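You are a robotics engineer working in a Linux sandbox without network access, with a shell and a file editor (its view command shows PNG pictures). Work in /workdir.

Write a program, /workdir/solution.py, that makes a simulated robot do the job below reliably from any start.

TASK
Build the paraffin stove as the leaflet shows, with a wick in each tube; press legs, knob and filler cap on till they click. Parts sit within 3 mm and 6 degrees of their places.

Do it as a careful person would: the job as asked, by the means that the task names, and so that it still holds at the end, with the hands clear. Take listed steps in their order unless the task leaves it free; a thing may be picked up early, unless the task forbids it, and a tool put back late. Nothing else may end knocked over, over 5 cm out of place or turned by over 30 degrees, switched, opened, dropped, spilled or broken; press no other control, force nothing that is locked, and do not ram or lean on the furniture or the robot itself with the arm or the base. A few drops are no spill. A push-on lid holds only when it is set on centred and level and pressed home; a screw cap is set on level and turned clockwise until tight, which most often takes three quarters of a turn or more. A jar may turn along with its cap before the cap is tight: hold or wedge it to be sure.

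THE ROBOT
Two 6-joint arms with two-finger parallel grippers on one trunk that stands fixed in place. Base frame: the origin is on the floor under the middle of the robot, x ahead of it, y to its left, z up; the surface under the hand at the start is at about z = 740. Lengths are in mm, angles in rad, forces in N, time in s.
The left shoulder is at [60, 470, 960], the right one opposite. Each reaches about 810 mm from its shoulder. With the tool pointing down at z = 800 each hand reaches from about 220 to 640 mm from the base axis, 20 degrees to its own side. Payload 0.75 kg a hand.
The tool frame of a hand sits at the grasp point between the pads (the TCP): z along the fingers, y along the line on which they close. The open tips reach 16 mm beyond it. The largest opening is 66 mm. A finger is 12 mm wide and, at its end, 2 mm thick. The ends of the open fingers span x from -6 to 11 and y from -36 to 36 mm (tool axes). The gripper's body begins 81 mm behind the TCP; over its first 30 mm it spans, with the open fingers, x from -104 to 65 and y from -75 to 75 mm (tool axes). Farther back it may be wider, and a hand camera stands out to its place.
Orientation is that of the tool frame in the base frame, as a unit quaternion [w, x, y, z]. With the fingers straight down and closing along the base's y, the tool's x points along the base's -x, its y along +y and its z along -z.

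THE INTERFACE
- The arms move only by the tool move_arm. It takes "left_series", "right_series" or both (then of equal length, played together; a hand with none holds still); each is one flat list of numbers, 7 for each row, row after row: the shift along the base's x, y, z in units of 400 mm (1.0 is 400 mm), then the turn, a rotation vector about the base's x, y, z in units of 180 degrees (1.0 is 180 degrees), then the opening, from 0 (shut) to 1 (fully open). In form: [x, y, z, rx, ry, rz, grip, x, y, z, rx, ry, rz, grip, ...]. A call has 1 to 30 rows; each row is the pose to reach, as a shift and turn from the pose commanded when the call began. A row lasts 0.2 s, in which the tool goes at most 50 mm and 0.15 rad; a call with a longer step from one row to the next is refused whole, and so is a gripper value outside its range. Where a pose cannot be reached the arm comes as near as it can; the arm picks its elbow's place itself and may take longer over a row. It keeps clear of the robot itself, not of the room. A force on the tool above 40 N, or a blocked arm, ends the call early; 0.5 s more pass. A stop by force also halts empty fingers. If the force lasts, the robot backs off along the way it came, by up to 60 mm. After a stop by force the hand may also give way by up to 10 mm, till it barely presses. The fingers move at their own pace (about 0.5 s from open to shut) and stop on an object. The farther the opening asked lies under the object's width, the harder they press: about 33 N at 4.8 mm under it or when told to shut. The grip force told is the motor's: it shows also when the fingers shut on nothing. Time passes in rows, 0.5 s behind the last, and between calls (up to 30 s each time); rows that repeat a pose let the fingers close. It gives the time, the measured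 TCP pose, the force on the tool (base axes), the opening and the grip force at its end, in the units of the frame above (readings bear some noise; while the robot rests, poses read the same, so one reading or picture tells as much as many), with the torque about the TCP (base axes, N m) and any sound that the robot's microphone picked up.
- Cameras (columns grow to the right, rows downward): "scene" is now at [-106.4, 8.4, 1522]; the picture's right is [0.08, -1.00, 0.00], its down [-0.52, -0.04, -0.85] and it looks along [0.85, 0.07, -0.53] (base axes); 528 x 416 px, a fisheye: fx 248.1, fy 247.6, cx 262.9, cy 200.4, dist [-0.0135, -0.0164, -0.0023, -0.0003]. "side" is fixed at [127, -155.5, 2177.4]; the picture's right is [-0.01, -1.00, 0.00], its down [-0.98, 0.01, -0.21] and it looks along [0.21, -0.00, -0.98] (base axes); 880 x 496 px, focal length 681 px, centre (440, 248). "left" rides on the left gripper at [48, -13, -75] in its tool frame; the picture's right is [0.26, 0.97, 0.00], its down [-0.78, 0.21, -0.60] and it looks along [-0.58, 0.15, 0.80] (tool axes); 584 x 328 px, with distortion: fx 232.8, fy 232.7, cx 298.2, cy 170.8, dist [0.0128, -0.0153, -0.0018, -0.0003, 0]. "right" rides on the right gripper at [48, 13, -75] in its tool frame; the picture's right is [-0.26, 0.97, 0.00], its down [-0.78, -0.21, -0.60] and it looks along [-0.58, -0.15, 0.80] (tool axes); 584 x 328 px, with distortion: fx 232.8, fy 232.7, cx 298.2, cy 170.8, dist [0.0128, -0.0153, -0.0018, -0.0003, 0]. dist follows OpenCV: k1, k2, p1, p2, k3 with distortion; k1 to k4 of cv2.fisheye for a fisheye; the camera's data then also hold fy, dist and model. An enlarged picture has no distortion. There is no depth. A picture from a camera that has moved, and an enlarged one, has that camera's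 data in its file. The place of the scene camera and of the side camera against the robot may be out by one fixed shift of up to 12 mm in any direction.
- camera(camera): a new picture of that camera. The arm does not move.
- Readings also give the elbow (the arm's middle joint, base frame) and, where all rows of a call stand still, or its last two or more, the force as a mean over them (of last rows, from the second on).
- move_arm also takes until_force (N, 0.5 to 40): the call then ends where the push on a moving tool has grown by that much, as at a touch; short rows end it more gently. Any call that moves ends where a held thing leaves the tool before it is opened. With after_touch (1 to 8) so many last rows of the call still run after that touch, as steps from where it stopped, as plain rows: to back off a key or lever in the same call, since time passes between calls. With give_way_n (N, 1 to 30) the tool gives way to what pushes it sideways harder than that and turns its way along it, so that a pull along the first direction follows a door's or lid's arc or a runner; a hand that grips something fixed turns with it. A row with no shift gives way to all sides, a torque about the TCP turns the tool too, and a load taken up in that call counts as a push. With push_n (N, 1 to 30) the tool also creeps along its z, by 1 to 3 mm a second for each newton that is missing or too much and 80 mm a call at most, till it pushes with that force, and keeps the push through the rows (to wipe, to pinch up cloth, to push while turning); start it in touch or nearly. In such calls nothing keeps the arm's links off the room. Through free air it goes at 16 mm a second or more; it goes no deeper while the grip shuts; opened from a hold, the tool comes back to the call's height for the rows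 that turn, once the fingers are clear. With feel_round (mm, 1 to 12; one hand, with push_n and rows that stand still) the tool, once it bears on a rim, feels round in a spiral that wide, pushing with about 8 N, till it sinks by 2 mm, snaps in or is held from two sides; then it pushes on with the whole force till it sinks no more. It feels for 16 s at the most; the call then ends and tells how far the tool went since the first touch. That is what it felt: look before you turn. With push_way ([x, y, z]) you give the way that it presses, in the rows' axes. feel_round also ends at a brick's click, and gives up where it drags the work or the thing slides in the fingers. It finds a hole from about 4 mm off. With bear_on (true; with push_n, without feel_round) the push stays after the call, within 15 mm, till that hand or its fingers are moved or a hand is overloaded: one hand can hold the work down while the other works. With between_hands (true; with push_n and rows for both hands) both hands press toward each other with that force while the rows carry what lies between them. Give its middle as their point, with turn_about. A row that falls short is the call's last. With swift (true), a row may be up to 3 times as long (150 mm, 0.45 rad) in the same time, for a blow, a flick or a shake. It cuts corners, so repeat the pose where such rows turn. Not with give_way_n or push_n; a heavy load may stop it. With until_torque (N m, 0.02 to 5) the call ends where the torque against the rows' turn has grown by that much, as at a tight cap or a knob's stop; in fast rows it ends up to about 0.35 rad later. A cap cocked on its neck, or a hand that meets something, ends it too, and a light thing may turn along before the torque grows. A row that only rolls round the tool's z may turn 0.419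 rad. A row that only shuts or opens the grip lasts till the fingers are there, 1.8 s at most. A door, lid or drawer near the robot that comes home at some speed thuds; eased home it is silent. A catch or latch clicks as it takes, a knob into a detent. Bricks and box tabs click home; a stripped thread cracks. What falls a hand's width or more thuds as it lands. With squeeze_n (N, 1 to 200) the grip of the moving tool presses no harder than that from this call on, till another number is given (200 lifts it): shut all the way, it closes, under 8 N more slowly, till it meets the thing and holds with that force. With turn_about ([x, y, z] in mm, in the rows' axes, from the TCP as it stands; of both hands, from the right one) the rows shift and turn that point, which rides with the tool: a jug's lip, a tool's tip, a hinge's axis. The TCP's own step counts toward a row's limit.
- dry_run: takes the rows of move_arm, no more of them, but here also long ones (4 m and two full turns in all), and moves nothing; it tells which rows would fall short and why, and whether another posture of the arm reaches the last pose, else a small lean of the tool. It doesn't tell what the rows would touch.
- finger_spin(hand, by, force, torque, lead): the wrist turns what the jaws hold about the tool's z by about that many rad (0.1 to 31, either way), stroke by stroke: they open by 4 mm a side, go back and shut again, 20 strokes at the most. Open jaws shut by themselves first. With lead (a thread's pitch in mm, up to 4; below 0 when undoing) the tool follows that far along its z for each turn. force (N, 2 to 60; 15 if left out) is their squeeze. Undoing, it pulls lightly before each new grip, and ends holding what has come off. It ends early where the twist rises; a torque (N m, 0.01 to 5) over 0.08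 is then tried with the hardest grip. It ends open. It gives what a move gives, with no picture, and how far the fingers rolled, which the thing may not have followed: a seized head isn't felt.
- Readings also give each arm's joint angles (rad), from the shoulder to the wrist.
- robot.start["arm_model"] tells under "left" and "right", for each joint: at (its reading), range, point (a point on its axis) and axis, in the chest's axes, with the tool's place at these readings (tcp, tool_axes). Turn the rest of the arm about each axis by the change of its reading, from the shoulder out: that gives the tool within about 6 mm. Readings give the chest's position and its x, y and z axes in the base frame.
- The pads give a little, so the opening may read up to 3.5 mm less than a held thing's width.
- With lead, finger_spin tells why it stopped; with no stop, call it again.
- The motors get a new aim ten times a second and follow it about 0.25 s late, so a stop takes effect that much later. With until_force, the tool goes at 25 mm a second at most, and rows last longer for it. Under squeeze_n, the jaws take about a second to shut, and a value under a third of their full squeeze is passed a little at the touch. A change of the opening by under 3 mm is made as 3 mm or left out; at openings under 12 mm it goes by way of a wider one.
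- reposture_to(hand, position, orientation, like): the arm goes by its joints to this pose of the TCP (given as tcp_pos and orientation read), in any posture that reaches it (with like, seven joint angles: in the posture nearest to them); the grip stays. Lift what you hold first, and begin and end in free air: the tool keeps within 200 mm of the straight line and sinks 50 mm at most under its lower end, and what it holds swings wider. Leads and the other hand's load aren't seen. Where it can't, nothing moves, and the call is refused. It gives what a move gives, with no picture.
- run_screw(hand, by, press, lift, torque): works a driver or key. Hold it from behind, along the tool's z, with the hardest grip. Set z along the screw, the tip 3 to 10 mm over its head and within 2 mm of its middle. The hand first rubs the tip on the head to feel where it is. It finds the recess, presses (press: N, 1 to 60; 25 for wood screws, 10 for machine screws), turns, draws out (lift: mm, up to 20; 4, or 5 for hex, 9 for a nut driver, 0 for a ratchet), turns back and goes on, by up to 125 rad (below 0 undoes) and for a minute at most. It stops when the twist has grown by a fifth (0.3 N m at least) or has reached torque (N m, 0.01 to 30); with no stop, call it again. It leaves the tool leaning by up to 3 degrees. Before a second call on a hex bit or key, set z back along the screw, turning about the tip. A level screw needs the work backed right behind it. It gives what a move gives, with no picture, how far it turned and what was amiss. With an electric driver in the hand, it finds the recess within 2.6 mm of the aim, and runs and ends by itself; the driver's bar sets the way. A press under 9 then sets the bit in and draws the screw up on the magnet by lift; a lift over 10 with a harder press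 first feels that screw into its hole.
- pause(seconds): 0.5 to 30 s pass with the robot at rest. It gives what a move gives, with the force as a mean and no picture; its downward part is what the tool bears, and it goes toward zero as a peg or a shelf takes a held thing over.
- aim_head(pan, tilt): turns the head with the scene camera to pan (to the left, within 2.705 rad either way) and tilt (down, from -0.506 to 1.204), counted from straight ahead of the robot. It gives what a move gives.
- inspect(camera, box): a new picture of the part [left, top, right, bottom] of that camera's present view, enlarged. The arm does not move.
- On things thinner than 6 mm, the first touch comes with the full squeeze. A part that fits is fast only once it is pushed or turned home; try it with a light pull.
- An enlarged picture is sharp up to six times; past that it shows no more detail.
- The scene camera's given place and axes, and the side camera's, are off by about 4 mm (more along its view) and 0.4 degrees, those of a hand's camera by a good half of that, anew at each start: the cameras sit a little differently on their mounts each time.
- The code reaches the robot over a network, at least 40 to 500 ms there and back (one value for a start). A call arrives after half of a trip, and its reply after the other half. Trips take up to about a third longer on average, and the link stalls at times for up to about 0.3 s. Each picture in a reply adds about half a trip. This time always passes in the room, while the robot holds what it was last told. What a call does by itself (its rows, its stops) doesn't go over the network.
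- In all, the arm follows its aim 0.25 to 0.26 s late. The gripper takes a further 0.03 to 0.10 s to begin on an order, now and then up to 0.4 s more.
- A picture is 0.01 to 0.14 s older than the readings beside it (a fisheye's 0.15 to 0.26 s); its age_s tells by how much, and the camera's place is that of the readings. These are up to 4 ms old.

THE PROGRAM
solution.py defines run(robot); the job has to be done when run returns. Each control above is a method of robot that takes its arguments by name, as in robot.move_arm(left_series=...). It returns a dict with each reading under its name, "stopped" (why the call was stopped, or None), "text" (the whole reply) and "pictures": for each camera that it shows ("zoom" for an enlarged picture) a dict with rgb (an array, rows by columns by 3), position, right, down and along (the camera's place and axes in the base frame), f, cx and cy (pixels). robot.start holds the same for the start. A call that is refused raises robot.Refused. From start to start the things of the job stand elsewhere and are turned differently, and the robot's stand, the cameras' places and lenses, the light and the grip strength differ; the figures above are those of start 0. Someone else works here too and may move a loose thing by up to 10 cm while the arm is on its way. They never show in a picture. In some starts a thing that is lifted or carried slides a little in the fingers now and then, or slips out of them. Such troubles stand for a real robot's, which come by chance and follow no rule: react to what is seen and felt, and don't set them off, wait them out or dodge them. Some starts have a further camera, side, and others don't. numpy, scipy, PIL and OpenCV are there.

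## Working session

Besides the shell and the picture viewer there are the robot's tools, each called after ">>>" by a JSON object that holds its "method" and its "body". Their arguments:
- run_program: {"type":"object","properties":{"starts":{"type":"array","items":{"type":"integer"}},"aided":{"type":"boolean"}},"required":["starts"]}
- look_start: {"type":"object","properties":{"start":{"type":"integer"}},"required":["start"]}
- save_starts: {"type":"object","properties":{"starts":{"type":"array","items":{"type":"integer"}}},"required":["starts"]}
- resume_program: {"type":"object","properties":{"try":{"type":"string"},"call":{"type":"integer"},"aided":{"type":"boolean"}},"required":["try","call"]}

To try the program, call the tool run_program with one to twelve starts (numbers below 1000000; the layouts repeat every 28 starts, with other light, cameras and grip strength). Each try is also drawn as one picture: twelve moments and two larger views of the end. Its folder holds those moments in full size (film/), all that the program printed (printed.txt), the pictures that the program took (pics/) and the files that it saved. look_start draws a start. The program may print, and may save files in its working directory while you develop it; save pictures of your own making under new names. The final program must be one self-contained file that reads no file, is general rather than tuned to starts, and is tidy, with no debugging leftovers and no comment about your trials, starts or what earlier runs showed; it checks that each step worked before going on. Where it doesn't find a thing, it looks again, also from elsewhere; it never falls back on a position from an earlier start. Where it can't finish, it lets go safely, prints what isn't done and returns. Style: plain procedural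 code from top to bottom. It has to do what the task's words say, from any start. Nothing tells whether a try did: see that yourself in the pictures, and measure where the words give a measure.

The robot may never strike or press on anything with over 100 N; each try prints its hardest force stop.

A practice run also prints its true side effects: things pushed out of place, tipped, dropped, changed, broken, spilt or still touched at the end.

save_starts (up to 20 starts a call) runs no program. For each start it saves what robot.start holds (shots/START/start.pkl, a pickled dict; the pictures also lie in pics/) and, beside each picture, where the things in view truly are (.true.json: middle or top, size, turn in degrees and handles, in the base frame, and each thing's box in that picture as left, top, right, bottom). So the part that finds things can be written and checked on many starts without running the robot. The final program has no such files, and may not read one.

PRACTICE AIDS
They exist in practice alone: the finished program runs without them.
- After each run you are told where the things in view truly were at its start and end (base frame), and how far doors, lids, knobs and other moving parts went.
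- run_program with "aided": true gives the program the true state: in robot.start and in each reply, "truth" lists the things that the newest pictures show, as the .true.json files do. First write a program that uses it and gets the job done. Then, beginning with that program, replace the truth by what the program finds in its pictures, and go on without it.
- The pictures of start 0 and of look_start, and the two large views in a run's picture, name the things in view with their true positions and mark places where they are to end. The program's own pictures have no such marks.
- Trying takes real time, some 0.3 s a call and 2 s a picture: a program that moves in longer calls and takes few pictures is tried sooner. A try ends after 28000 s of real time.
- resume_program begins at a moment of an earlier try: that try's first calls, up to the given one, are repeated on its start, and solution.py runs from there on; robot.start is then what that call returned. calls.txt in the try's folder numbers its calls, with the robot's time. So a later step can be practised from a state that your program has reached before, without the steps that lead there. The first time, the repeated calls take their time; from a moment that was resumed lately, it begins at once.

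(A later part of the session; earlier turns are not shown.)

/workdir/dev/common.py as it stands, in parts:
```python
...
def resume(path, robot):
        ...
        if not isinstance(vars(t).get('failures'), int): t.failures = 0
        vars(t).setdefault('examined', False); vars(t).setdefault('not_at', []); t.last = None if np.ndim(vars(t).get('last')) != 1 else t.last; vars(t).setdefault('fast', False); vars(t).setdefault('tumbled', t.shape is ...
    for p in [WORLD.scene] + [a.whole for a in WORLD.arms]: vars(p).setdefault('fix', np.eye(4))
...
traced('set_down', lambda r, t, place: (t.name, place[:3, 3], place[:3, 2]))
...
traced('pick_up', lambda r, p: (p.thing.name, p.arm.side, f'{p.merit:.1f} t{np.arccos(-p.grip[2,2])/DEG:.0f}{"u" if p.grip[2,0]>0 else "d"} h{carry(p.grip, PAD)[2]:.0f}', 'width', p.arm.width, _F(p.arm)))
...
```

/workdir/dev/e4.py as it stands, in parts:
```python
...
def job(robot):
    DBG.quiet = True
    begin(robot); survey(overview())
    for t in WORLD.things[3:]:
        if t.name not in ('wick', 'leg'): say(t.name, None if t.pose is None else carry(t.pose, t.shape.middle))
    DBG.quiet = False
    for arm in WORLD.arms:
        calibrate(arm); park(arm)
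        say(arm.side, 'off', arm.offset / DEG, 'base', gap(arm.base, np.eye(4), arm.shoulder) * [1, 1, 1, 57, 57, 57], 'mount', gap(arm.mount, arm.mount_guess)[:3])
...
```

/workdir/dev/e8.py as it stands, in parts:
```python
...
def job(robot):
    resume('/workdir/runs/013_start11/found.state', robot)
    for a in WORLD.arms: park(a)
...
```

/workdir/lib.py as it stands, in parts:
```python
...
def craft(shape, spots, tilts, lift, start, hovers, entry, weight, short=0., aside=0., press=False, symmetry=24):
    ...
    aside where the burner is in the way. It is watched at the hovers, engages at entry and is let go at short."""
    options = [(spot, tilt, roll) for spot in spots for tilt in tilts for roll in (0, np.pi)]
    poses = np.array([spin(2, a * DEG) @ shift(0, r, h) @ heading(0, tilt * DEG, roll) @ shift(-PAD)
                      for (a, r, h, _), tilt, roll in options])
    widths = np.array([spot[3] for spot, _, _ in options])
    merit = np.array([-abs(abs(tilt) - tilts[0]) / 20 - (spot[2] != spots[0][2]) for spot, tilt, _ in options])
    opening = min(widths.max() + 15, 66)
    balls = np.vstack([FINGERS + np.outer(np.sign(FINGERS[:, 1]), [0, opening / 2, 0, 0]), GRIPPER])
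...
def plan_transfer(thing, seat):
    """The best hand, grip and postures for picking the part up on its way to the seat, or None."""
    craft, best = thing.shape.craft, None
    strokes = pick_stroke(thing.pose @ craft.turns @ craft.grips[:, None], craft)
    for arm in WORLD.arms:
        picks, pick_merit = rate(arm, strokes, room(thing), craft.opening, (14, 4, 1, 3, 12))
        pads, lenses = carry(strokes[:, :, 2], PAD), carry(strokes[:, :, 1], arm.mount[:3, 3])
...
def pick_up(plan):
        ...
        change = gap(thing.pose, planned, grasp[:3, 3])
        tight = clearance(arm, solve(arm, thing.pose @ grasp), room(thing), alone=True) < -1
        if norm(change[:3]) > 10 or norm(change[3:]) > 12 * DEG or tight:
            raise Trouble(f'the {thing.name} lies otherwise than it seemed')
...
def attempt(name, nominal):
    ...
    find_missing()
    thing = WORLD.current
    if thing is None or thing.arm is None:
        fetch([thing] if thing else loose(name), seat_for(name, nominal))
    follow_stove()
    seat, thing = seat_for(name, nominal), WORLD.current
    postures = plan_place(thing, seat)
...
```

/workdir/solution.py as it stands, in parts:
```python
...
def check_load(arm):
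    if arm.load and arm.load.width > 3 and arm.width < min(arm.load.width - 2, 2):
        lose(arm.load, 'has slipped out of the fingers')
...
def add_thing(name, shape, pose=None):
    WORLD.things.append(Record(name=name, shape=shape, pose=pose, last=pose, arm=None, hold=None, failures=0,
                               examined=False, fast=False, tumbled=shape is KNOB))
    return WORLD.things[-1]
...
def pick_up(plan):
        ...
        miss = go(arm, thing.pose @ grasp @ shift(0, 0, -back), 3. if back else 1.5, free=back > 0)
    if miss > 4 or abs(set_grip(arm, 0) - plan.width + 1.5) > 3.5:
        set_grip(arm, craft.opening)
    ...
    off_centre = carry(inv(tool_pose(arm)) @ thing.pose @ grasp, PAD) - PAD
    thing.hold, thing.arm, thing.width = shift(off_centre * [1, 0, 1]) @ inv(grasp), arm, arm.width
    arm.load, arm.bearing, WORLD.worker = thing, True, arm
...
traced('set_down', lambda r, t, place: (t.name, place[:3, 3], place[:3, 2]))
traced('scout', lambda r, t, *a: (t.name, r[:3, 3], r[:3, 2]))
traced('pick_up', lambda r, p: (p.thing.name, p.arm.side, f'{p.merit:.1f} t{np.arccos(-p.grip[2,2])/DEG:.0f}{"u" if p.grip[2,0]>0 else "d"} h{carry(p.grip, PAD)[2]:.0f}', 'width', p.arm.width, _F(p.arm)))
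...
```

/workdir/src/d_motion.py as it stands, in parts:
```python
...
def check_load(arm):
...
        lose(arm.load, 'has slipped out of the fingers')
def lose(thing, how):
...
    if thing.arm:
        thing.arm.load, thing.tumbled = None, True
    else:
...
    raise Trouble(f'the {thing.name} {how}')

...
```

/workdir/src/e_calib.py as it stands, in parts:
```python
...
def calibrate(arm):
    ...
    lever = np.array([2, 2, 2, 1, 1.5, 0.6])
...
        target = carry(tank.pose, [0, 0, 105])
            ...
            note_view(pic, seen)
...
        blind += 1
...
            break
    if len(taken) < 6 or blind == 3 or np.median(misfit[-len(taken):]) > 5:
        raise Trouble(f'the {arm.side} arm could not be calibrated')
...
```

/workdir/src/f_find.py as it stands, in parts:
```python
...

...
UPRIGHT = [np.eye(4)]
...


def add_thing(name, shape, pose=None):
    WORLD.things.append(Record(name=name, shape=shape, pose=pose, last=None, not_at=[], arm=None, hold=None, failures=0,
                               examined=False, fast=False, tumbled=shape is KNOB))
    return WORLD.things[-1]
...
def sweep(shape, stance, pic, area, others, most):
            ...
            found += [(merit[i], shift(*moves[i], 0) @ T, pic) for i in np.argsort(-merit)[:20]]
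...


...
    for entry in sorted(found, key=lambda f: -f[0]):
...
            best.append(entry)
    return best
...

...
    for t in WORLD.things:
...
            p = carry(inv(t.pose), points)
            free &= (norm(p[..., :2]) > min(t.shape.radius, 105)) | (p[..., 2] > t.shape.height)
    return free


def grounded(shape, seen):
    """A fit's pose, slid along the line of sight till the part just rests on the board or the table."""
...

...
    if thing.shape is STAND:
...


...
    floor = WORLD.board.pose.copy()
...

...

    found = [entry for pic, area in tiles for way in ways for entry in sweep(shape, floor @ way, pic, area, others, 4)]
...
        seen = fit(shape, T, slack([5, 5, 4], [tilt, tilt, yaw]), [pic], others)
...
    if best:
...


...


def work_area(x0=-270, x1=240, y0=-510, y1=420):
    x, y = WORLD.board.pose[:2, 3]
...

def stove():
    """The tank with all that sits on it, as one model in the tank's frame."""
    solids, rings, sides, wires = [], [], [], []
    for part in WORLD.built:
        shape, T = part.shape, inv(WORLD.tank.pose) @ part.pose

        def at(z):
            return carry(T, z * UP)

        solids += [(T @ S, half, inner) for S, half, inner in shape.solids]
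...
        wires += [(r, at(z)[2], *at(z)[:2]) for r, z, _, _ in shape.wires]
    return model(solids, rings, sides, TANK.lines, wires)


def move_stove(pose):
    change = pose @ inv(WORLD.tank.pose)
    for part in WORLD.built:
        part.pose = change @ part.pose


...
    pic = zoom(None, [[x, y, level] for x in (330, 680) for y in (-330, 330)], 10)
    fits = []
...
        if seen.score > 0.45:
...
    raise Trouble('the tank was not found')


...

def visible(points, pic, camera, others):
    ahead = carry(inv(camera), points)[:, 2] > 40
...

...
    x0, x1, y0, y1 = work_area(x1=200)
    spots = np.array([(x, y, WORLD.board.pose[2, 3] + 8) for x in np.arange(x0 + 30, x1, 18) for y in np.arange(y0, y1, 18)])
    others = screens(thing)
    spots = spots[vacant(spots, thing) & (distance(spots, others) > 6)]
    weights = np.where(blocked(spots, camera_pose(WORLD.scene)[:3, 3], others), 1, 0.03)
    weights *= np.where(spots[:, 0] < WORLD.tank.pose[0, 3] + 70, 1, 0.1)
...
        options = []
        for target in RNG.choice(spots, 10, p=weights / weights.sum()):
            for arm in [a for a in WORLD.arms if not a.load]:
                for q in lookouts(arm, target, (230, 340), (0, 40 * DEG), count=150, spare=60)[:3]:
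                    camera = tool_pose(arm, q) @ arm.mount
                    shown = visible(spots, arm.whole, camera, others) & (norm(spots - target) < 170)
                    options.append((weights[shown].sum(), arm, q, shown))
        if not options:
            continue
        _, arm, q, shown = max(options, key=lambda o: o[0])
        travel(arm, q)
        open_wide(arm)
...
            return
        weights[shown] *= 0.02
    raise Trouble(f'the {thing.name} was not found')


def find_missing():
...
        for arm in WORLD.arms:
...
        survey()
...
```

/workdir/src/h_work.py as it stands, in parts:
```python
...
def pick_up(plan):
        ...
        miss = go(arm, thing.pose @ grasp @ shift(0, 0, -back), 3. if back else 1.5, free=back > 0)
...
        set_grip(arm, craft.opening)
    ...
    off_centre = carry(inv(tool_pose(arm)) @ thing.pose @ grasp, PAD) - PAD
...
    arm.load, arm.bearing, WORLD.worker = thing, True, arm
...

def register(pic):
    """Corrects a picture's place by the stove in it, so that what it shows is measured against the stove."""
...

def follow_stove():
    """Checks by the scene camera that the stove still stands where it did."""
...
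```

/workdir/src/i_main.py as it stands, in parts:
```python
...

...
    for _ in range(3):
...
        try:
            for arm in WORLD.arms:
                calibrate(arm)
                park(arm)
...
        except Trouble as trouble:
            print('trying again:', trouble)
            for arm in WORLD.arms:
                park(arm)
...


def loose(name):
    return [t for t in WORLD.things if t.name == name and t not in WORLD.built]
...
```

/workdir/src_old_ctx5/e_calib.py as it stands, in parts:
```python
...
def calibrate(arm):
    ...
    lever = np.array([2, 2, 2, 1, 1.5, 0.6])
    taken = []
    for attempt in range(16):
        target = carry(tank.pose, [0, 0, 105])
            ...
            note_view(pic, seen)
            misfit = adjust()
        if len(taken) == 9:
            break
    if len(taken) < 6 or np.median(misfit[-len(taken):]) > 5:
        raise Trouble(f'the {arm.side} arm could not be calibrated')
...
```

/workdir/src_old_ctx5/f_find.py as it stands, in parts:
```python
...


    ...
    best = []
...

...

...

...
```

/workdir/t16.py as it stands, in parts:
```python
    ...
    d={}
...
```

```bash
cd /workdir && python3 - <<'E'
from ed import *
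sub('d_motion.py','if arm.load and arm.load.width > 3 and arm.width < min(arm.load.width - 2, 2):','if arm.load and arm.width < 0.6:',
'''    if thing.arm:
        thing.arm.load, thing.tumbled = None, True
    thing.last, thing.pose, thing.arm, thing.examined = pose_of(thing), None, None, False
''','''    thing.last = carry(pose_of(thing), thing.shape.middle)
    if thing.arm:
        thing.arm.load, thing.tumbled = None, True
    else:
        thing.not_at.append(thing.last)
    thing.pose, thing.arm, thing.examined = None, None, False
''')
sub('h_work.py','''    if found is None and thing.width < 4:
        lose(thing, 'is no longer in the fingers')
''','','thing.hold, thing.arm, thing.width = shift(off_centre * [1, 0, 1]) @ inv(grasp), arm, arm.width','thing.hold, thing.arm = shift(off_centre * [1, 0, 1]) @ inv(grasp), arm',
'if miss > 4 or abs(set_grip(arm, 0) - plan.width + 1.5) > 3.5:','if miss > 4 or not max(plan.width - 5, 1) < set_grip(arm, 0) < plan.width + 3:')
sub('f_find.py','''pose=pose, last=pose, arm=None, hold=None, failures=0,
''','''pose=pose, last=None, not_at=[], arm=None, hold=None, failures=0,
''')
swap('f_find.py','def vacant(points, *without):','def grounded(','''def vacant(points, thing):
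    """Which points lie outside all other things, where a part could be."""
    free = distance(points, room(thing, WORLD.board)) > -1
    for t in WORLD.things:
        if t.pose is not None and not t.arm and t.shape in (TANK, INNER, OUTER, SHIELD) and t is not thing:
            p = carry(inv(t.pose), points)
            free &= (norm(p[..., :2]) > min(t.shape.radius, 105)) | (p[..., 2] > t.shape.height)
    return free


''')
swap('f_find.py','def search(thing, tiles','def work_area(','''def resting_ways(thing):
    """How the thing may stand or lie on the board, and by how many degrees it may be tilted and turned from that."""
    if thing.shape in (WICK_RACK, LEG_RACK):
        return UPRIGHT, 0.1, 2.
    if thing.shape is STAND:
        return [shift(0, 0, 12) @ spin(2, a * DEG) for a in range(-60, 60, 15)], 0.5 if thing.last is None else 5., 5.
    tumbled = thing.tumbled or thing.shape in SLENDER or len(thing.not_at) > 1
    return [shift(0, 0, -3) @ way for way in (stances(thing.shape) if tumbled else UPRIGHT)], 12., 12.


def search(thing, tiles, least, shunned=()):
    """Looks for the thing within the tiles (picture, area), and notes its place if a fit is worth that much."""
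    shape, others, best = thing.shape, screens(thing), None
    ways, tilt, yaw = resting_ways(thing)
    floor = WORLD.board.pose.copy()
    floor[:2, 3] = 0

    def possible(T):
        middle = carry(T, shape.middle)
        return vacant(middle, thing) and all(norm(middle - p) > 12 for p in shunned)

    found = [entry for pic, area in tiles for way in ways for entry in sweep(shape, floor @ way, pic, area, others, 4)]
    for _, T, pic in distinct([f for f in found if possible(f[1])], shape, 5):
        seen = fit(shape, T, slack([5, 5, 4], [tilt, tilt, yaw]), [pic], others)
        if seen.count and judge(shape, seen) > least and possible(seen.pose):
            least, best = judge(shape, seen), seen
    if best:
        thing.pose = best.pose if shape in (WICK_RACK, LEG_RACK, STAND) else grounded(shape, best)
        stock(thing)
    return best is not None


def stock(thing):
    """Adds what comes with a thing: the wicks or legs in a rack, the battens under the pot stand."""
    for rack, name, shape, holes in (WICK_RACK, 'wick', WICK, WICK_HOLES), (LEG_RACK, 'leg', LEG, LEG_HOLES):
        for x, y in holes if thing.shape is rack else ():
            add_thing(name, shape, thing.pose @ shift(x, y, 0))
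    if thing.shape is STAND and thing.last is None:
        add_thing('battens', BATTENS, thing.pose)


''')
sub('f_find.py','return distinct(found, max(8, 0.3 * shape.radius), most)','return distinct(found, shape, most)',
'''def distinct(found, spacing, most):
    best = []
    for entry in sorted(found, key=lambda f: -f[0]):
        if len(best) < most and all(norm(entry[1][:2, 3] - b[1][:2, 3]) > spacing for b in best):
''','''def distinct(found, shape, most):
    best, spacing = [], max(10, 0.3 * shape.radius)
    for entry in sorted(found, key=lambda f: -f[0]):
        if len(best) < most and all(norm(carry(entry[1] - b[1], shape.middle)) > spacing for b in best):
''')
swap('f_find.py','def find_tank(level):','def visible(','''def stove():
    """The tank with all that sits on it, as one model in the tank's frame."""
    solids, rings, sides, wires = [], [], [], []
    for part in WORLD.built:
        shape, T = part.shape, inv(WORLD.tank.pose) @ part.pose

        def at(z):
            return carry(T, z * UP)

        solids += [(T @ S, half, inner) for S, half, inner in shape.solids]
        rings += [(r, at(z)[2], *carry(T, [x, y, z])[:2]) for r, z, x, y in shape.rings]
        sides += [(r, at(low)[2], at(high)[2], *carry(T, [x, y, high])[:2]) for r, low, high, x, y in shape.sides]
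        wires += [(r, at(z)[2], *at(z)[:2]) for r, z, _, _ in shape.wires]
    return model(solids, rings, sides, TANK.lines, wires)


def move_stove(pose):
    change = pose @ inv(WORLD.tank.pose)
    for part in WORLD.built:
        part.pose = change @ part.pose


def find_stove():
    """Finds the tank and what sits on it by the scene camera, anywhere on the board."""
    shape, level, others = stove(), WORLD.tank.pose[2, 3], pack([(CART, np.eye(4))])
    pic = zoom(None, [[x, y, level] for x in (330, 680) for y in (-330, 330)], 10)
    fits = []
    for _, T, _ in sweep(shape, shift(0, 0, level), pic, (345, 680, -320, 320), others, 3):
        close = zoom(None, carry(T, shape.middle), 140)
        close.doubt = 0.1 if WORLD.doubtful else close.doubt
        doubt = slack([6, 6, 0.1 if WORLD.doubtful else 3], [0.3, 0.3, 5])
        fits += [fit(shape, T @ spin(2, turn * DEG), doubt, [close], others) for turn in range(-45, 46, 15)]
        seen = max(fits, key=lambda s: s.score)
        if seen.score > 0.45:
            WORLD.doubtful = False
            return move_stove(swing(seen.pose[:3, 2], UP, carry(seen.pose, shape.middle)) @ seen.pose)
    raise Trouble('the tank was not found')


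def survey():
    """Notes where the board, the racks and the parts are, as far as the scene camera can see them."""
    tiles = overview()
    WORLD.board.pose = fit(BOARD, WORLD.board.pose, slack([8, 8, 0.1], [0.01, 0.01, 1]), [pic for pic, _ in tiles],
                           screens()).pose
    for thing in [t for t in WORLD.things if t.pose is None]:
        search(thing, tiles, 0.35, thing.not_at)


''')
swap('f_find.py','def scout(thing, ways):',None,'''def scout(thing):
    """Searches with the hands' cameras: first where the scene camera cannot see, and where the thing last was."""
    x0, x1, y0, y1 = work_area(x1=200)
    spots = np.array([(x, y, WORLD.board.pose[2, 3] + 8) for x in np.arange(x0 + 30, x1, 18) for y in np.arange(y0, y1, 18)])
    others = screens(thing)
    spots = spots[vacant(spots, thing) & (distance(spots, others) > 6)]
    weights = np.where(blocked(spots, camera_pose(WORLD.scene)[:3, 3], others), 1, 0.03)
    weights *= np.where(spots[:, 0] < WORLD.tank.pose[0, 3] + 70, 1, 0.1)
    if thing.last is not None:
        weights += np.exp(-norm(spots[:, :2] - thing.last[:2]) / 60)
    for _ in range(12):
        options = []
        for target in RNG.choice(spots, 10, p=weights / weights.sum()):
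            for arm in [a for a in WORLD.arms if not a.load]:
                for q in lookouts(arm, target, (230, 340), (0, 40 * DEG), count=150, spare=60)[:3]:
                    camera = tool_pose(arm, q) @ arm.mount
                    shown = visible(spots, arm.whole, camera, others) & (norm(spots - target) < 170)
                    options.append((weights[shown].sum(), arm, q, shown))
        if not options:
            continue
        _, arm, q, shown = max(options, key=lambda o: o[0])
        travel(arm, q)
        open_wide(arm)
        low, high = spots[shown].min(0) - 9, spots[shown].max(0) + 9
        pic = zoom(arm, spots[shown], 20 + thing.shape.radius / 2)
        if search(thing, [(pic, (low[0], high[0], low[1], high[1]))], 0.42):
            return
        weights[shown] *= 0.02
    raise Trouble(f'the {thing.name} was not found')


def find_missing():
    """Looks for whatever is missing: by the scene camera with the arms out of its view, then by the hands'."""
    if WORLD.doubtful or any(t.pose is None for t in WORLD.things):
        for arm in WORLD.arms:
            park(arm, insist=False)
        if WORLD.doubtful:
            find_stove()
        survey()
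    for thing in [t for t in WORLD.things if t.pose is None]:
        scout(thing)


def begin(robot):
    """Raises both arms out of the view and takes stock of the table."""
    WORLD.robot = robot
    WORLD.arms = [make_arm(side, robot.start) for side in ('left', 'right')]
    for arm in WORLD.arms:
        arm.whole = develop(robot.start['pictures'][arm.side], arm)
        find_mount(arm, arm.whole)
    for arm in WORLD.arms:
        hop(arm, np.r_[arm.q[0], arm.rest[1:3], arm.q[3:]])
        hop(arm, arm.rest)
    take(robot.aim_head(pan=0., tilt=0.9))
    WORLD.scene = photograph(None)
    WORLD.tank = add_thing('tank', TANK, shift(0, 0, BOARD_TOP))
    WORLD.built = [WORLD.tank]
    find_stove()
    WORLD.board, WORLD.table = add_thing('board', BOARD, WORLD.tank.pose), add_thing('table', TABLE, WORLD.tank.pose)
    for name, shape in PARTS:
        add_thing(name, shape)
    survey()


''')
sub('f_find.py','UPRIGHT = [np.eye(4)]\n','''BOARD_TOP = 752.
UPRIGHT = [np.eye(4)]
PARTS = (('wick rack', WICK_RACK), ('leg rack', LEG_RACK), ('pot stand', STAND), ('wind shield', SHIELD),
         ('outer sleeve', OUTER), ('inner sleeve', INNER), ('flame spreader', SPREADER), ('filler cap', CAP), ('knob', KNOB))
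''')
swap('h_work.py','def stove():','def register(pic):','')
swap('h_work.py','def move_stove(pose):','def follow_stove():','')
sub('i_main.py','''        survey(overview())
        for arm in WORLD.arms:
            calibrate(arm)
            park(arm)
        align_scene()
''','''        prepare()
''','def loose(name):','''def prepare():
    """Calibrates both arms and the scene camera on the tank; starts over if the tank is moved meanwhile."""
    for _ in range(3):
        WORLD.tank_guess, WORLD.errors, WORLD.views = WORLD.tank.pose, np.zeros(40), []
        try:
            for arm in WORLD.arms:
                calibrate(arm)
                park(arm)
            return align_scene()
        except Trouble as trouble:
            print('trying again:', trouble)
            for arm in WORLD.arms:
                park(arm)
            find_stove()
    raise Trouble('the arms could not be calibrated')


def loose(name):''')
sub('e_calib.py','''            misfit = adjust()
        if len(taken) == 9:
            break
''','''            misfit, blind = adjust(), -1
        blind += 1
        if len(taken) == 9 or blind == 3:
            break
''','    taken = []\n    for attempt in range(16):','    taken, blind = [], 0\n    for _ in range(16):','if len(taken) < 6 or np.median','if len(taken) < 6 or blind == 3 or np.median')
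sub('/workdir/dev/common.py',"vars(t).setdefault('examined', False);","vars(t).setdefault('examined', False); vars(t).setdefault('not_at', []); t.last = None if np.ndim(vars(t).get('last')) != 1 else t.last;",
"traced('scout', lambda r, t, *a: (t.name, r[:3, 3], r[:3, 2]))","traced('search', lambda r, t, *a: (t.name, *((carry(t.pose, t.shape.middle).round(), t.pose[:3, 2]) if r else ('not found',))))")
E
./build.sh; sed -n '/^def seated/,$p' src/h_work.py | head -5
```

```text
def seated(thing, seat):
    """Looks at the part that was let go; tells whether it sits in its place."""
    shape, others, balls = thing.shape, screens(thing), robot_balls(stance_now())
    guess = nearest_seat(thing, seat)
    marks = carry(guess, shape.beads)
```

```bash
cd /workdir && python3 - <<'E'
from ed import *
swap('h_work.py','def seated(thing, seat):',None,'''def in_place(thing, seat):
    miss = gap(nearest_seat(thing, seat), thing.pose, thing.shape.middle)
    return norm(miss[:3] * [1, 1, 0.8]) < 2.6 and norm(miss[3:]) < 4 * DEG


def seated(thing, seat):
    """Looks at the part that was let go, from elsewhere too if in doubt; tells whether it sits in its place."""
    shape, others, balls = thing.shape, screens(thing), robot_balls(stance_now())
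    guess, watcher = nearest_seat(thing, seat), other(WORLD.worker)
    marks = carry(guess, shape.beads)
    marks = marks[~blocked(marks, marks.mean(0) + 500 * UP, others)]
    pics, found = [], False
    for arm in watcher, WORLD.worker, None:
        camera = tool_pose(arm) @ arm.mount if arm else camera_pose(WORLD.scene)
        if len(pics) < 2 and shown_share(marks, camera, others, balls) > 0.3:
            pics += stove_picture(arm, thing, marks)
    for look in range(3):
        if look and watch_from(watcher, thing, marks, [WORLD.worker.q], [camera_pose(p)[:3, 3] for p in pics]):
            pics += stove_picture(watcher, thing, marks)
        for doubt in (slack([1, 1, 3], [1.5, 1.5, 0.5]), slack([3, 3, 8], [5, 5, 1])) if pics else ():
            seen = fit(shape, guess, doubt, pics, others)
            if seen.score > 0.42:
                thing.pose, found = seen.pose, True
                break
        if found and (look or in_place(thing, seat)):
            return in_place(thing, seat)
    lose(thing, 'is not seen in its place')


''')
sub('i_main.py','''    thing = WORLD.current
    if thing is None or thing.arm is None:
''','''    thing = WORLD.current
    if thing and not thing.arm and not thing.shape.craft.press and in_place(thing, seat_for(name, nominal)):
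        return seated(thing, seat_for(name, nominal))
    if thing is None or thing.arm is None:
''')
sub('g_plan.py','''    options = [(spot, tilt, roll) for spot in spots for tilt in tilts for roll in (0, np.pi)]
    poses = np.array([spin(2, a * DEG) @ shift(0, r, h) @ heading(0, tilt * DEG, roll) @ shift(-PAD)
                      for (a, r, h, _), tilt, roll in options])
    widths = np.array([spot[3] for spot, _, _ in options])
    merit = np.array([-abs(abs(tilt) - tilts[0]) / 20 - (spot[2] != spots[0][2]) for spot, tilt, _ in options])
''','''    options = [(spot, tilt, roll, 0) for spot in spots for tilt in tilts for roll in (0, np.pi)]
    if shape in SLENDER:
        options += [(spots[0], tilt, roll, 4) for tilt in (65, 75, 90, 105) for roll in (0, np.pi)]
    poses = np.array([spin(2, a * DEG) @ shift(0, r, h) @ heading(0, tilt * DEG, roll) @ shift(-PAD - shallow * UP)
                      for (a, r, h, _), tilt, roll, shallow in options])
    widths = np.array([option[0][3] for option in options])
    merit = np.array([-abs(abs(tilt) - tilts[0]) / 20 - (spot[2] != spots[0][2]) - shallow
                      for spot, tilt, _, shallow in options])
''','''craft.opening, (14, 4, 1, 3, 12))''','''craft.opening, (14, 4, -1 if lying else 1, 3, 12))''',
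'''    craft, best = thing.shape.craft, None
''','''    craft, best = thing.shape.craft, None
    lying = thing.shape in SLENDER and thing.pose[2, 2] < 0.5
''')
sub('h_work.py','room(thing), alone=True) < -1\n        if norm(change','room(thing), alone=True) < -2\n        if norm(change')
E
./build.sh; cat > t7.py <<'E'
from lib import *
import lib,sys,time,pickle
DBG.quiet=True
for s in sys.argv[1:]:
    d=f'runs/012_start{s}/'; load_state(d+'s.state'); res=[]
    for t in WORLD.things: t.not_at=[]; t.last=None
    WORLD.board.shape=BOARD; WORLD.table=add_thing('table',TABLE,WORLD.tank.pose)
    tiles=[];k=0
    for x0,x1 in (-270,-50),(-50,240):
        for y0,y1 in (-510,-200),(-200,110),(110,420):
            p=load_pic(d+f'tile{k}.pic'); p.fix=np.eye(4); tiles.append((p,work_area(x0,x1,y0,y1)));k+=1
    for name, shape in PARTS: add_thing(name, shape)
    lib.overview=lambda: tiles
    t0=time.time(); survey(); print('start',s,round(time.time()-t0),WORLD.tank.pose[:3,3])
    print('  ',' | '.join(f"{t.name[:6]} {None if t.pose is None else carry(inv(WORLD.tank.pose)@t.pose,t.shape.middle).round().astype(int)}" for t in WORLD.things if t.name not in ('wick','leg','tank','table','battens','board')))
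    save_state(f'dev/survey{s}')
E
python3 t7.py 0 1 4 11 20 21 23 27 | grep -v state
```

```text
start 0 19 [ 494.36 -172.66  757.09]
   wick r [-143  281   13] | leg ra [-163  136   17] | pot st [ 27 254  20] | wind s [  97 -296   46] | outer  [ -85 -322   45] | inner  [ -68 -176   42] | flame  [-159 -200   14] | filler [-218  100    2] | knob [-228  -29    6]
start 1 20 [531.09  -6.28 750.13]
   wick r [-141  282   14] | leg ra [-165  135   18] | pot st [ 26 255  21] | wind s [ 133 -255   45] | outer  [ -79 -342   45] | inner  [ -69 -175   42] | flame  [-160 -200   14] | filler [-189  -16    8] | knob [-184   48   10]
start 4 18 [489.54 -65.25 749.33]
   wick r [-143  281   15] | leg ra [-167  134   20] | pot st [ 25 256  22] | wind s [  91 -234   46] | outer  [-124 -394   43] | inner  [ -70 -175   42] | flame  [-160 -201   14] | filler [-200  -61    9] | knob [-165 -116   12]
start 11 18 [493.33 -17.54 746.08]
   wick r [-142  282   14] | leg ra [-165  136   18] | pot st [ 26 255  21] | wind s [ 101 -305   46] | outer  [-160 -356   44] | inner  [ -69 -176   42] | flame  [-173 -200   14] | filler [-202   -9    8] | knob None
start 20 20 [542.1  -23.37 751.27]
   wick r [-143  281   15] | leg ra [-165  135   17] | pot st [ 26 256  21] | wind s [ 126 -248   45] | outer  [ -53 -409   40] | inner  [-202   20   42] | flame  [-141 -202   14] | filler [-199  116    8] | knob [-117  174   11]
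start 21 21 [479.95  35.31 755.88]
   wick r [-142  281   14] | leg ra [-162  137   16] | pot st [ 27 255  21] | wind s [ 114 -241   45] | outer  [-110 -350   44] | inner  [ -85 -191   42] | flame  [-214 -192   10] | filler [-193  -20    8] | knob [-189 -158   11]
start 23 21 [482.96  37.63 759.11]
   wick r [-143  281   15] | leg ra [-162  136   17] | pot st [ 26 255  22] | wind s [ 134 -238   45] | outer  [ -73 -369   45] | inner  [ -69 -176   42] | flame  [-160 -200   14] | filler [-221  149    0] | knob None
start 27 19 [492.65  54.07 748.67]
   wick r [-143  281   18] | leg ra [-164  134   18] | pot st [ 24 256  23] | wind s [ 116 -253   46] | outer  [ -98 -364   45] | inner  [ -70 -175   42] | flame  [-161 -200   14] | filler [-218   71    4] | knob [-225 -290    8]
```

```bash
cd /workdir && cat > dry.py <<'E'
import lib,sys,time,json,glob,os
from lib import *
DBG.quiet=True
N=Record(hops=0,plays=0,note=[])
def reposture(arm,aim): arm.q=arm.aim=np.array(aim); N.hops+=1; return {'stopped':None}
def play(arm,aims,**k):
    arm.q=arm.aim=np.array(aims[-1]); N.plays+=1; arm.width=arm.grip*66 if arm.grip else N.width
    return {'stopped':None}
lib.reposture,lib.play=reposture,play
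lib.aim_for=lambda arm,q,way=None:q
lib.learn_drag=lambda *a:None
lib.refit=lambda t,p:True
lib.follow_stove=lambda:None
def pic(arm,*a): return Record(arm=arm,q=arm.q if arm else None,fix=np.eye(4),given=WORLD.scene.given)
lib.zoom=pic
lib.stove_picture=lambda arm,*a:[pic(arm)]
def fit(shape,guess,d,pics,o): return Record(pose=guess,score=.8,count=99,cover=np.eye(6)*(1e-6 if len(pics)>1 else 1))
lib.fit=fit
def press(t,s): t.fast=True; return True
lib.press=press
def let_go(t,f=lib.let_go):
    f(t)
    if t.shape is WICK and t.pose[2,3]>800: t.pose=shift(0,0,-8)@t.pose
    else: t.pose=shift(0,0,2)@t.pose
lib.let_go=let_go
def pick_up(p,f=lib.pick_up):
    N.width=p.width-1.5 if p.width>3 else 3; N.note.append(f'{p.arm.side[0]}{p.merit:.0f}'); f(p)
lib.pick_up=pick_up
def watch_from(*a,f=lib.watch_from):
    r=f(*a)
    if not r: N.note.append('BLIND')
    return r
lib.watch_from=watch_from
def set_down(*a,f=lib.set_down): N.note.append('STOPOVER'); f(*a)
lib.set_down=set_down
lib.print=lambda *a:N.note.append('['+' '.join(map(str,a))+']')
lib.ATTEMPTS=4
def named(n): return [t for t in WORLD.things if t.name == n]
def layout(s):
    d={}
    for f in glob.glob(f'shots/{s}/pics/*.true.json'):
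        for t in json.load(open(f))['things']: d[t['name']]=np.array(t['centre'][:2])
    return d
def setup(s,seed=0):
    known=os.path.exists(f'dev/survey{s}.state'); rng=np.random.default_rng(s+100*seed)
    load_state('runs/013_start11/found.state'); arms,scene,fix=WORLD.arms,WORLD.scene,WORLD.scene_fix
    load_state(f'dev/survey{s if known else 11}.state'); WORLD.arms,WORLD.scene,WORLD.scene_fix=arms,scene,fix
    for a in arms: a.q=a.aim=a.rest; a.bearing=False; a.retreat=None; a.load=None; a.grip=1.; a.width=66.
    for t in WORLD.things: vars(t).update(failures=0,examined=True,fast=False,tumbled=t.shape is KNOB)
    WORLD.built=[WORLD.tank]; WORLD.doubtful=False; WORLD.current=WORLD.worker=None
    d=layout(s); C=shift(d['stove tank'][0]+3,d['stove tank'][1],752)@inv(WORLD.tank.pose)
    for t in WORLD.things:
        if t.pose is not None: t.pose=C@t.pose
        if not known and t.name in d and t.shape in (INNER,OUTER,SHIELD,SPREADER): t.pose=shift(*d[t.name],752)
    for t in named('filler cap')+named('knob'):
        if not known or t.pose is None or seed:
            t.pose=None
            for _ in range(9999):
                ways=stances(t.shape); P=WORLD.board.pose@shift(rng.uniform(-215,-110),rng.uniform(-300,170),0)@(ways[rng.integers(2,len(ways))] if t.shape is KNOB else ways[0])
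                if distance(carry(P,t.shape.beads),room(t,WORLD.board,WORLD.table)).min()>15: t.pose=P; break
if __name__=='__main__':
  for s in map(int,sys.argv[1:]):
    setup(s); t0=time.time(); N.hops=N.plays=0; out=[]
    for name,nom in STEPS:
        N.note=[]
        try: lib.install(name,nom)
        except Trouble as e: out.append(name[:5]+' FAILED '+' '.join(N.note)); break
        out.append(name[:2]+':'+' '.join(N.note))
    N.note=[]; lib.clear_away(); out+=N.note
    print(s,f'{time.time()-t0:.0f}s hops {N.hops} plays {N.plays}',' '.join(out),flush=True)
E
export OMP_NUM_THREADS=1 OPENBLAS_NUM_THREADS=1; (python3 dry.py 0 1 4 > dry1.txt 2>&1 &) ; python3 dry.py 20 21 27; cat dry1.txt
```

```text
Traceback (most recent call last):
  File "/workdir/dry.py", line 66, in <module>
    try: lib.install(name,nom)
         ~~~~~~~~~~~^^^^^^^^^^
  File "/workdir/lib.py", line 1805, in install
    done = attempt(name, nominal)
  File "/workdir/lib.py", line 1796, in attempt
    put_in(thing, seat, postures)
    ~~~~~~^^^^^^^^^^^^^^^^^^^^^^^
  File "/workdir/lib.py", line 1660, in put_in
    align(thing, seat, hover, postures)
    ~~~~~^^^^^^^^^^^^^^^^^^^^^^^^^^^^^^
  File "/workdir/lib.py", line 1608, in align
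    measure(thing, seat, postures)
    ~~~~~~~^^^^^^^^^^^^^^^^^^^^^^^
  File "/workdir/lib.py", line 1557, in measure
    if shown_share(marks, camera_pose(WORLD.scene), others, balls) > 0.4:
                          ~~~~~~~~~~~^^^^^^^^^^^^^
  File "/workdir/lib.py", line 367, in camera_pose
    return pic.fix @ (tool_pose(pic.arm, pic.q) @ pic.arm.mount if pic.arm else WORLD.scene_fix @ pic.given)
           ^^^^^^^
AttributeError: 'Record' object has no attribute 'fix'Traceback (most recent call last):
  File "/workdir/dry.py", line 66, in <module>
    try: lib.install(name,nom)
         ~~~~~~~~~~~^^^^^^^^^^
  File "/workdir/lib.py", line 1805, in install
    done = attempt(name, nominal)
  File "/workdir/lib.py", line 1796, in attempt
    put_in(thing, seat, postures)
    ~~~~~~^^^^^^^^^^^^^^^^^^^^^^^
  File "/workdir/lib.py", line 1660, in put_in
    align(thing, seat, hover, postures)
    ~~~~~^^^^^^^^^^^^^^^^^^^^^^^^^^^^^^
  File "/workdir/lib.py", line 1608, in align
    measure(thing, seat, postures)
    ~~~~~~~^^^^^^^^^^^^^^^^^^^^^^^
  File "/workdir/lib.py", line 1557, in measure
    if shown_share(marks, camera_pose(WORLD.scene), others, balls) > 0.4:
                          ~~~~~~~~~~~^^^^^^^^^^^^^
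  File "/workdir/lib.py", line 367, in camera_pose
    return pic.fix @ (tool_pose(pic.arm, pic.q) @ pic.arm.mount if pic.arm else WORLD.scene_fix @ pic.given)
           ^^^^^^^
AttributeError: 'Record' object has no attribute 'fix'
```

```bash
cd /workdir && sed -i 's/    for a in arms: a.q=a.aim=a.rest;/    scene.fix=np.eye(4)\n    for a in arms: a.q=a.aim=a.rest;/' dry.py && export OMP_NUM_THREADS=1 OPENBLAS_NUM_THREADS=1; (python3 dry.py 0 1 > dry1.txt 2>&1 &) ; python3 dry.py 20 21; cat dry1.txt
```

```text
20 26s hops 125 plays 218 fi:l-14 STOPOVER r-9 kn:l-13 wi:l-5 wi:l-4 wi:l-4 wi:l-2 wi:l-2 wi:l-1 wi:l-1 wi:l-0 in:l-0 ou:r-5 wi:r-3 fl:r-1 le:r-3 le:r0 le:r1 po:l-10
21 24s hops 126 plays 209 fi:r-9 kn:r-4 wi:l-2 wi:l-2 wi:l-1 wi:l-1 wi:l-1 wi:l-1 wi:l-0 wi:l-1 in:l-0 ou:r-5 wi:r-4 fl:l-0 le:l-1 le:l1 le:l-0 po:l-4
0 24s hops 126 plays 199 fi:r-7 kn:r-5 wi:r0 wi:r-0 wi:r-5 wi:r-1 wi:r-2 wi:l-4 wi:r-2 wi:r-2 in:r1 ou:r-0 wi:r-0 fl:r1 le:r0 le:r1 le:r1 pot s FAILED [trying again: the pot stand cannot be handled where it is] [trying again: the pot stand cannot be handled where it is] [trying again: the pot stand cannot be handled where it is] [trying again: the pot stand cannot be handled where it is]
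1 20s hops 140 plays 217 fi:r-10 kn:l-8 wi:l-4 wi:l-3 wi:l-3 wi:l-1 wi:l-1 wi:l-1 wi:l-1 wi:l-0 in:r-1 ou:r-5 wi:r-4 fl:r-1 le:r-4 le:l-0 le:l-1 po:l-7
```

```bash
cd /workdir && export OMP_NUM_THREADS=1 OPENBLAS_NUM_THREADS=1; python3 dry.py 2 3 4 5 6 7 8 9 10 11 12 13 > dry1.txt 2>&1 & python3 dry.py 14 15 16 17 18 19 22 23 24 25 26 27 > dry2.txt 2>&1; wait; cat dry1.txt dry2.txt | cut -c1-330
```

```text
2 20s hops 9 plays 12 fi:r-5 knob FAILED [trying again: the knob cannot be handled where it is] [trying again: the knob cannot be handled where it is] [trying again: the knob cannot be handled where it is] [trying again: the knob cannot be handled where it is]
3 26s hops 123 plays 199 fi:r-5 kn:r-6 wi:r-2 wi:r-3 wi:r-7 wi:l-3 wi:l-6 wi:l-2 wi:l-3 wi:l-3 in:r0 ou:r-1 wi:r-2 fl:r1 le:r-0 le:r0 le:r1 pot s FAILED [trying again: the pot stand cannot be handled where it is] [trying again: the pot stand cannot be handled where it is] [trying again: the pot stand cannot be handled where it i
4 23s hops 123 plays 210 fi:r-5 kn:r-1 wi:l-6 wi:l-5 wi:l-5 wi:l-2 wi:l-3 wi:l-1 wi:l-1 wi:l-0 in:r-0 ou:r-2 wi:r-2 fl:r0 le:r-1 le:r0 le:r0 po:l-8
5 24s hops 136 plays 214 fi:r-10 kn:r-7 wi:l-2 wi:l-1 wi:l-2 wi:l-1 wi:l-1 wi:l-1 wi:l-0 wi:l-1 in:l1 ou:r-6 wi:r-4 fl:l-1 le:l-1 le:l1 le:l-0 po:l-3
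6 27s hops 132 plays 212 fi:r-7 kn:r-8 wi:l-6 wi:l-2 wi:l-5 wi:l-2 wi:l-3 wi:l-1 wi:l-1 wi:l-0 in:r-0 ou:r-2 wi:r-3 fl:r0 le:r-1 le:r0 le:r1 po:l-8
7 24s hops 130 plays 214 fi:r-6 kn:r-6 wi:l-6 wi:l-5 wi:l-6 wi:l-1 wi:l-5 wi:l-1 wi:l-2 wi:l-0 in:r-0 ou:r-1 wi:r-2 fl:r0 le:r-0 le:r0 le:r0 po:l-9
8 24s hops 135 plays 212 fi:r-11 kn:r-6 wi:l-2 wi:l-2 wi:l-1 wi:l-1 wi:l-1 wi:l-1 wi:l-0 wi:l-1 in:r-0 ou:r-4 wi:r-3 fl:r-1 le:l-3 le:l1 le:l-0 po:l-4
9 20s hops 13 plays 12 fi:r-6 knob FAILED [trying again: the knob cannot be handled where it is] [trying again: the knob cannot be handled where it is] [trying again: the knob cannot be handled where it is] [trying again: the knob cannot be handled where it is]
10 27s hops 135 plays 210 fi:r-9 kn:r-6 wi:l-6 wi:l-5 wi:l-5 wi:l-1 wi:l-5 wi:l-1 wi:l-2 wi:l-0 in:r-0 ou:r-2 wi:r-2 fl:r0 le:r-1 le:r0 le:r0 po:l-9
11 25s hops 128 plays 212 fi:r-7 kn:r-3 wi:l-3 wi:l-2 wi:l-3 wi:l-1 wi:l-1 wi:l-1 wi:l-1 wi:l-0 in:r-0 ou:r-2 wi:r-3 fl:r-0 le:r-1 le:r0 le:r1 po:l-6
12 22s hops 13 plays 12 fi:r-6 knob FAILED [trying again: the knob cannot be handled where it is] [trying again: the knob cannot be handled where it is] [trying again: the knob cannot be handled where it is] [trying again: the knob cannot be handled where it is]
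13 29s hops 133 plays 221 fi:l-13 STOPOVER r-9 kn:r-6 wi:l-6 wi:l-3 wi:l-5 wi:l-1 wi:l-3 wi:l-1 wi:l-1 wi:l-0 in:r-0 ou:r-4 wi:r-3 fl:r-1 le:r-3 le:r0 le:r1 po:l-10
14 28s hops 134 plays 211 fi:r-9 kn:r-7 wi:l-4 wi:l-2 wi:l-2 wi:l-1 wi:l-2 wi:l-1 wi:l-0 wi:l-1 in:r-1 ou:r-7 wi:r-6 fl:r-2 le:l-4 le:l1 le:l-0 po:l-5
15 28s hops 131 plays 212 fi:r-8 kn:r-6 wi:l-6 wi:l-3 wi:l-5 wi:l-1 wi:l-2 wi:l-1 wi:l-1 wi:l-0 in:r-0 ou:r-4 wi:r-3 fl:r-1 le:r-3 le:r0 le:r1 po:l-10
16 21s hops 118 plays 211 fi:r-10 kn:r-6 wi:l-7 wi:l-3 wi:l-6 wi:l-4 wi:l-4 wi:l-1 wi:l-3 wi:l-0 in:r-0 ou:r-2 wi:r-3 fl:r-0 le:r-1 le:r0 le:r1 po:l-18
17 16s hops 13 plays 12 fi:r-7 knob FAILED [trying again: the knob cannot be handled where it is] [trying again: the knob cannot be handled where it is] [trying again: the knob cannot be handled where it is] [trying again: the knob cannot be handled where it is]
18 48s hops 139 plays 220 fi:r-13 kn:r-7 wi:l-4 wi:l-3 wi:l-2 wi:l-1 wi:l-1 wi:l-1 wi:l-0 wi:l-1 in:r-2 ou:r1 STOPOVER l-7 wi:r-9 fl:r-2 le:l-3 le:l1 le:l-0 po:l-6
19 26s hops 129 plays 208 fi:r-11 kn:r-7 wi:l-2 wi:l-1 wi:l-2 wi:l-1 wi:l-1 wi:l-1 wi:l-0 wi:l-1 in:l1 ou:r-5 wi:r-4 fl:r-1 le:l-2 le:l1 le:l-0 po:l-3
22 24s hops 129 plays 212 fi:r-5 kn:r-8 wi:r-4 wi:r-2 wi:r-9 wi:l-3 wi:l-6 wi:l-2 wi:l-3 wi:l-2 in:r-0 ou:r-1 wi:r-2 fl:r1 le:r-0 le:r0 le:r1 po:l-18
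23 18s hops 0 plays 0 fille FAILED [trying again: the filler cap cannot be handled where it is] [trying again: the filler cap cannot be handled where it is] [trying again: the filler cap cannot be handled where it is] [trying again: the filler cap cannot be handled where it is]
24 26s hops 129 plays 210 fi:r-11 kn:r-4 wi:l-5 wi:l-3 wi:l-3 wi:l-1 wi:l-2 wi:l-1 wi:l-1 wi:l-0 in:r-0 ou:r-4 wi:r-4 fl:r-1 le:r-4 le:r-0 le:r-0 po:l-8
25 29s hops 134 plays 211 fi:r-8 kn:r-6 wi:l-7 wi:l-5 wi:l-6 wi:l-1 wi:l-5 wi:l-1 wi:l-2 wi:l-0 in:r0 ou:r-2 wi:r-2 fl:r0 le:r-1 le:r0 le:r0 po:l-10
26 32s hops 126 plays 210 fi:r-11 kn:r-3 wi:l-6 wi:l-3 wi:l-5 wi:l-1 wi:l-2 wi:l-1 wi:l-1 wi:l-0 in:r-0 ou:r-4 wi:r-3 fl:r-1 le:r-3 le:r0 le:r1 po:l-10
27 27s hops 130 plays 210 fi:r-11 kn:r-1 wi:l-2 wi:l-1 wi:l-2 wi:l-1 wi:l-1 wi:l-1 wi:l-0 wi:l-1 in:l1 ou:r-5 wi:r-4 fl:l-1 le:l-1 le:l1 le:l-0 po:l-2
```

```bash
cd /workdir && cat > t21.py <<'E'
from dry import *
def why(t,seat):
    craft=t.shape.craft; strokes=pick_stroke(t.pose@craft.turns@craft.grips[:,None],craft)
    print('  at',carry(inv(WORLD.tank.pose)@t.pose,t.shape.middle).round(),t.pose[:3,2],'tank',WORLD.tank.pose[:2,3])
    for arm in WORLD.arms:
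        q=np.stack([solve(arm,strokes,b) for b in (1,-1)],-3); able=reachable(q,0.04).all(-1)&(np.abs(np.diff(q,axis=-2)).max((-1,-2))<0.9)
        pm=rate_places(arm,t,seat,craft.grips)[1].max(1)
        c=np.full(able.shape+(5,),-99.); 
        if able.any(): c[able]=np.stack([clearance(arm,q[able][:,i],room(t),width=craft.opening,alone=True) for i in range(5)],-1)
        c=c.reshape(len(c),-1,5); s=(c-[14,4,1,3,12]).min(-1)
        o=[]
        for g in np.argsort(-s.max(1))[:5]:
            G=craft.grips[g]; o.append(f'{np.arccos(-G[2,2])/DEG:.0f}{"u" if G[2,0]>0 else "d"} {c[g,s[g].argmax()].round().astype(int)} pl{pm[g]:.0f}')
        print('   ',arm.side,able.sum(),'placeable',(pm>-99).sum(),'/',len(pm),' | '.join(o))
if __name__=='__main__':
  for s,n,k in (2,'knob',1),(9,'knob',1),(12,'knob',1),(17,'knob',1),(23,'filler cap',0),(20,'filler cap',0):
    setup(s); print(s,n); why(named(n)[0],WORLD.tank.pose@STEPS[k][1])
E
python3 t21.py
```

```text
2 knob
  at [-152.   40.   10.] [-0.99  0.14  0.  ] tank [ 485. -109.]
    left 128 placeable 2 / 20 45u [15  8  1  8  8] pl-inf | 55u [28  9  1  4  4] pl-inf | 55d [6 4 2 5 5] pl-inf | 65d [13  5  0  0  0] pl-inf | 30u [  0  -7 -11   3   6] pl-3
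    right 221 placeable 15 / 20 45u [23  8  1  8  8] pl0 | 55u [41 16 -3  7  7] pl0 | 85d [37 16 -5 14 25] pl-1 | 95d [22 13 -5  6 17] pl-inf | 65d [15 11 -6 19 24] pl0
9 knob
  at [-184.   45.   10.] [-0.56  0.83 -0.  ] tank [491. -34.]
    left 271 placeable 12 / 20 95u [28 19 -2 16 17] pl-inf | 95d [22 11 -2  5  7] pl-inf | 85d [24 17 -5 14 15] pl-inf | 85u [28 17 -5 17 18] pl-inf | 75d [11 16 -6 14 14] pl0
    right 123 placeable 16 / 20 95u [28 19 -2 16 17] pl-inf | 95d [22 11 -2  5  7] pl-2 | 85d [24 17 -5 14 15] pl-1 | 85u [28 17 -5 17 18] pl-inf | 75d [11 16 -6 14 14] pl0
12 knob
  at [-121.  100.   10.] [-0.69  0.72  0.  ] tank [488. -63.]
    left 267 placeable 11 / 20 85d [23 11 -5  4  6] pl-inf | 95d [32 16 -5 11 13] pl-inf | 85u [36  9 -7  8 18] pl-inf | 75u [26  8 -8  9  9] pl-1 | 65u [ 7  7 -7 -2 -2] pl-2
    right 88 placeable 16 / 20 95u [ 22  -3 -10  -5  -4] pl-inf | 95d [  1 -11 -11 -11  -4] pl-1 | 75u [  4 -11 -10 -14  -5] pl0 | 85u [  4 -11  -8  -8  -8] pl-inf | 75d [ -2 -11 -10 -17  -8] pl0
17 knob
  at [-151.   43.   10.] [ 0.24  0.97 -0.  ] tank [488. -71.]
    left 198 placeable 10 / 20 95u [25 16 -5 16 17] pl-inf | 85u [ 9  7 -7  6  6] pl-inf | 95d [ 6  9 -7 12 13] pl-inf | 75u [13 -7 -8 -1 -1] pl-2 | 85d [12  4 -7 -1 -1] pl-inf
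    right 88 placeable 15 / 20 95d [18  1  2  1  9] pl-inf | 95u [17  0 -3  0 11] pl-inf | 135d [36 14 -3 12 11] pl-inf | 135u [29  9 -7 18 17] pl-inf | 85u [ 9  7 -7  6  6] pl-inf
23 filler cap
  at [-221.  149.   -0.] [-0.18  0.03  0.98] tank [483.  28.]
    left 406 placeable 0 / 18 10d [33 17  0 13 14] pl-inf | 0u [33 25  0 20 20] pl-inf | 0d [33 25  0 20 20] pl-inf | 20d [13 11  2 21 31] pl-inf | 10u [26  8  0 12 12] pl-inf
    right 43 placeable 5 / 18 30d [23  3 -1  6  6] pl-inf | 40d [ 6 -3 -1  4  6] pl-3 | 60d [18  6 -1  1  1] pl-inf | 70d [ 14  -3 -12  -2  11] pl-inf | 40u [ 1 -4 -1  4  9] pl-6
20 filler cap
  at [-199.  116.    8.] [ 0.01 -0.    1.  ] tank [533. -20.]
    left 378 placeable 0 / 18 30u [28 17  4  7 16] pl-inf | 40d [33 22  3  7 16] pl-inf | 50d [14 20  3  7 16] pl-inf | 30d [39  7 -3  2 11] pl-inf | 60d [17 14 -1 -1  9] pl-inf
    right 128 placeable 6 / 18 40d [33 18  0  7 16] pl-6 | 50d [19 20  0  7 16] pl-4 | 30u [28 17  0  7 15] pl-6 | 30d [18  6 -3  2 11] pl-inf | 60d [ 9  1 -2  7 16] pl-7
```

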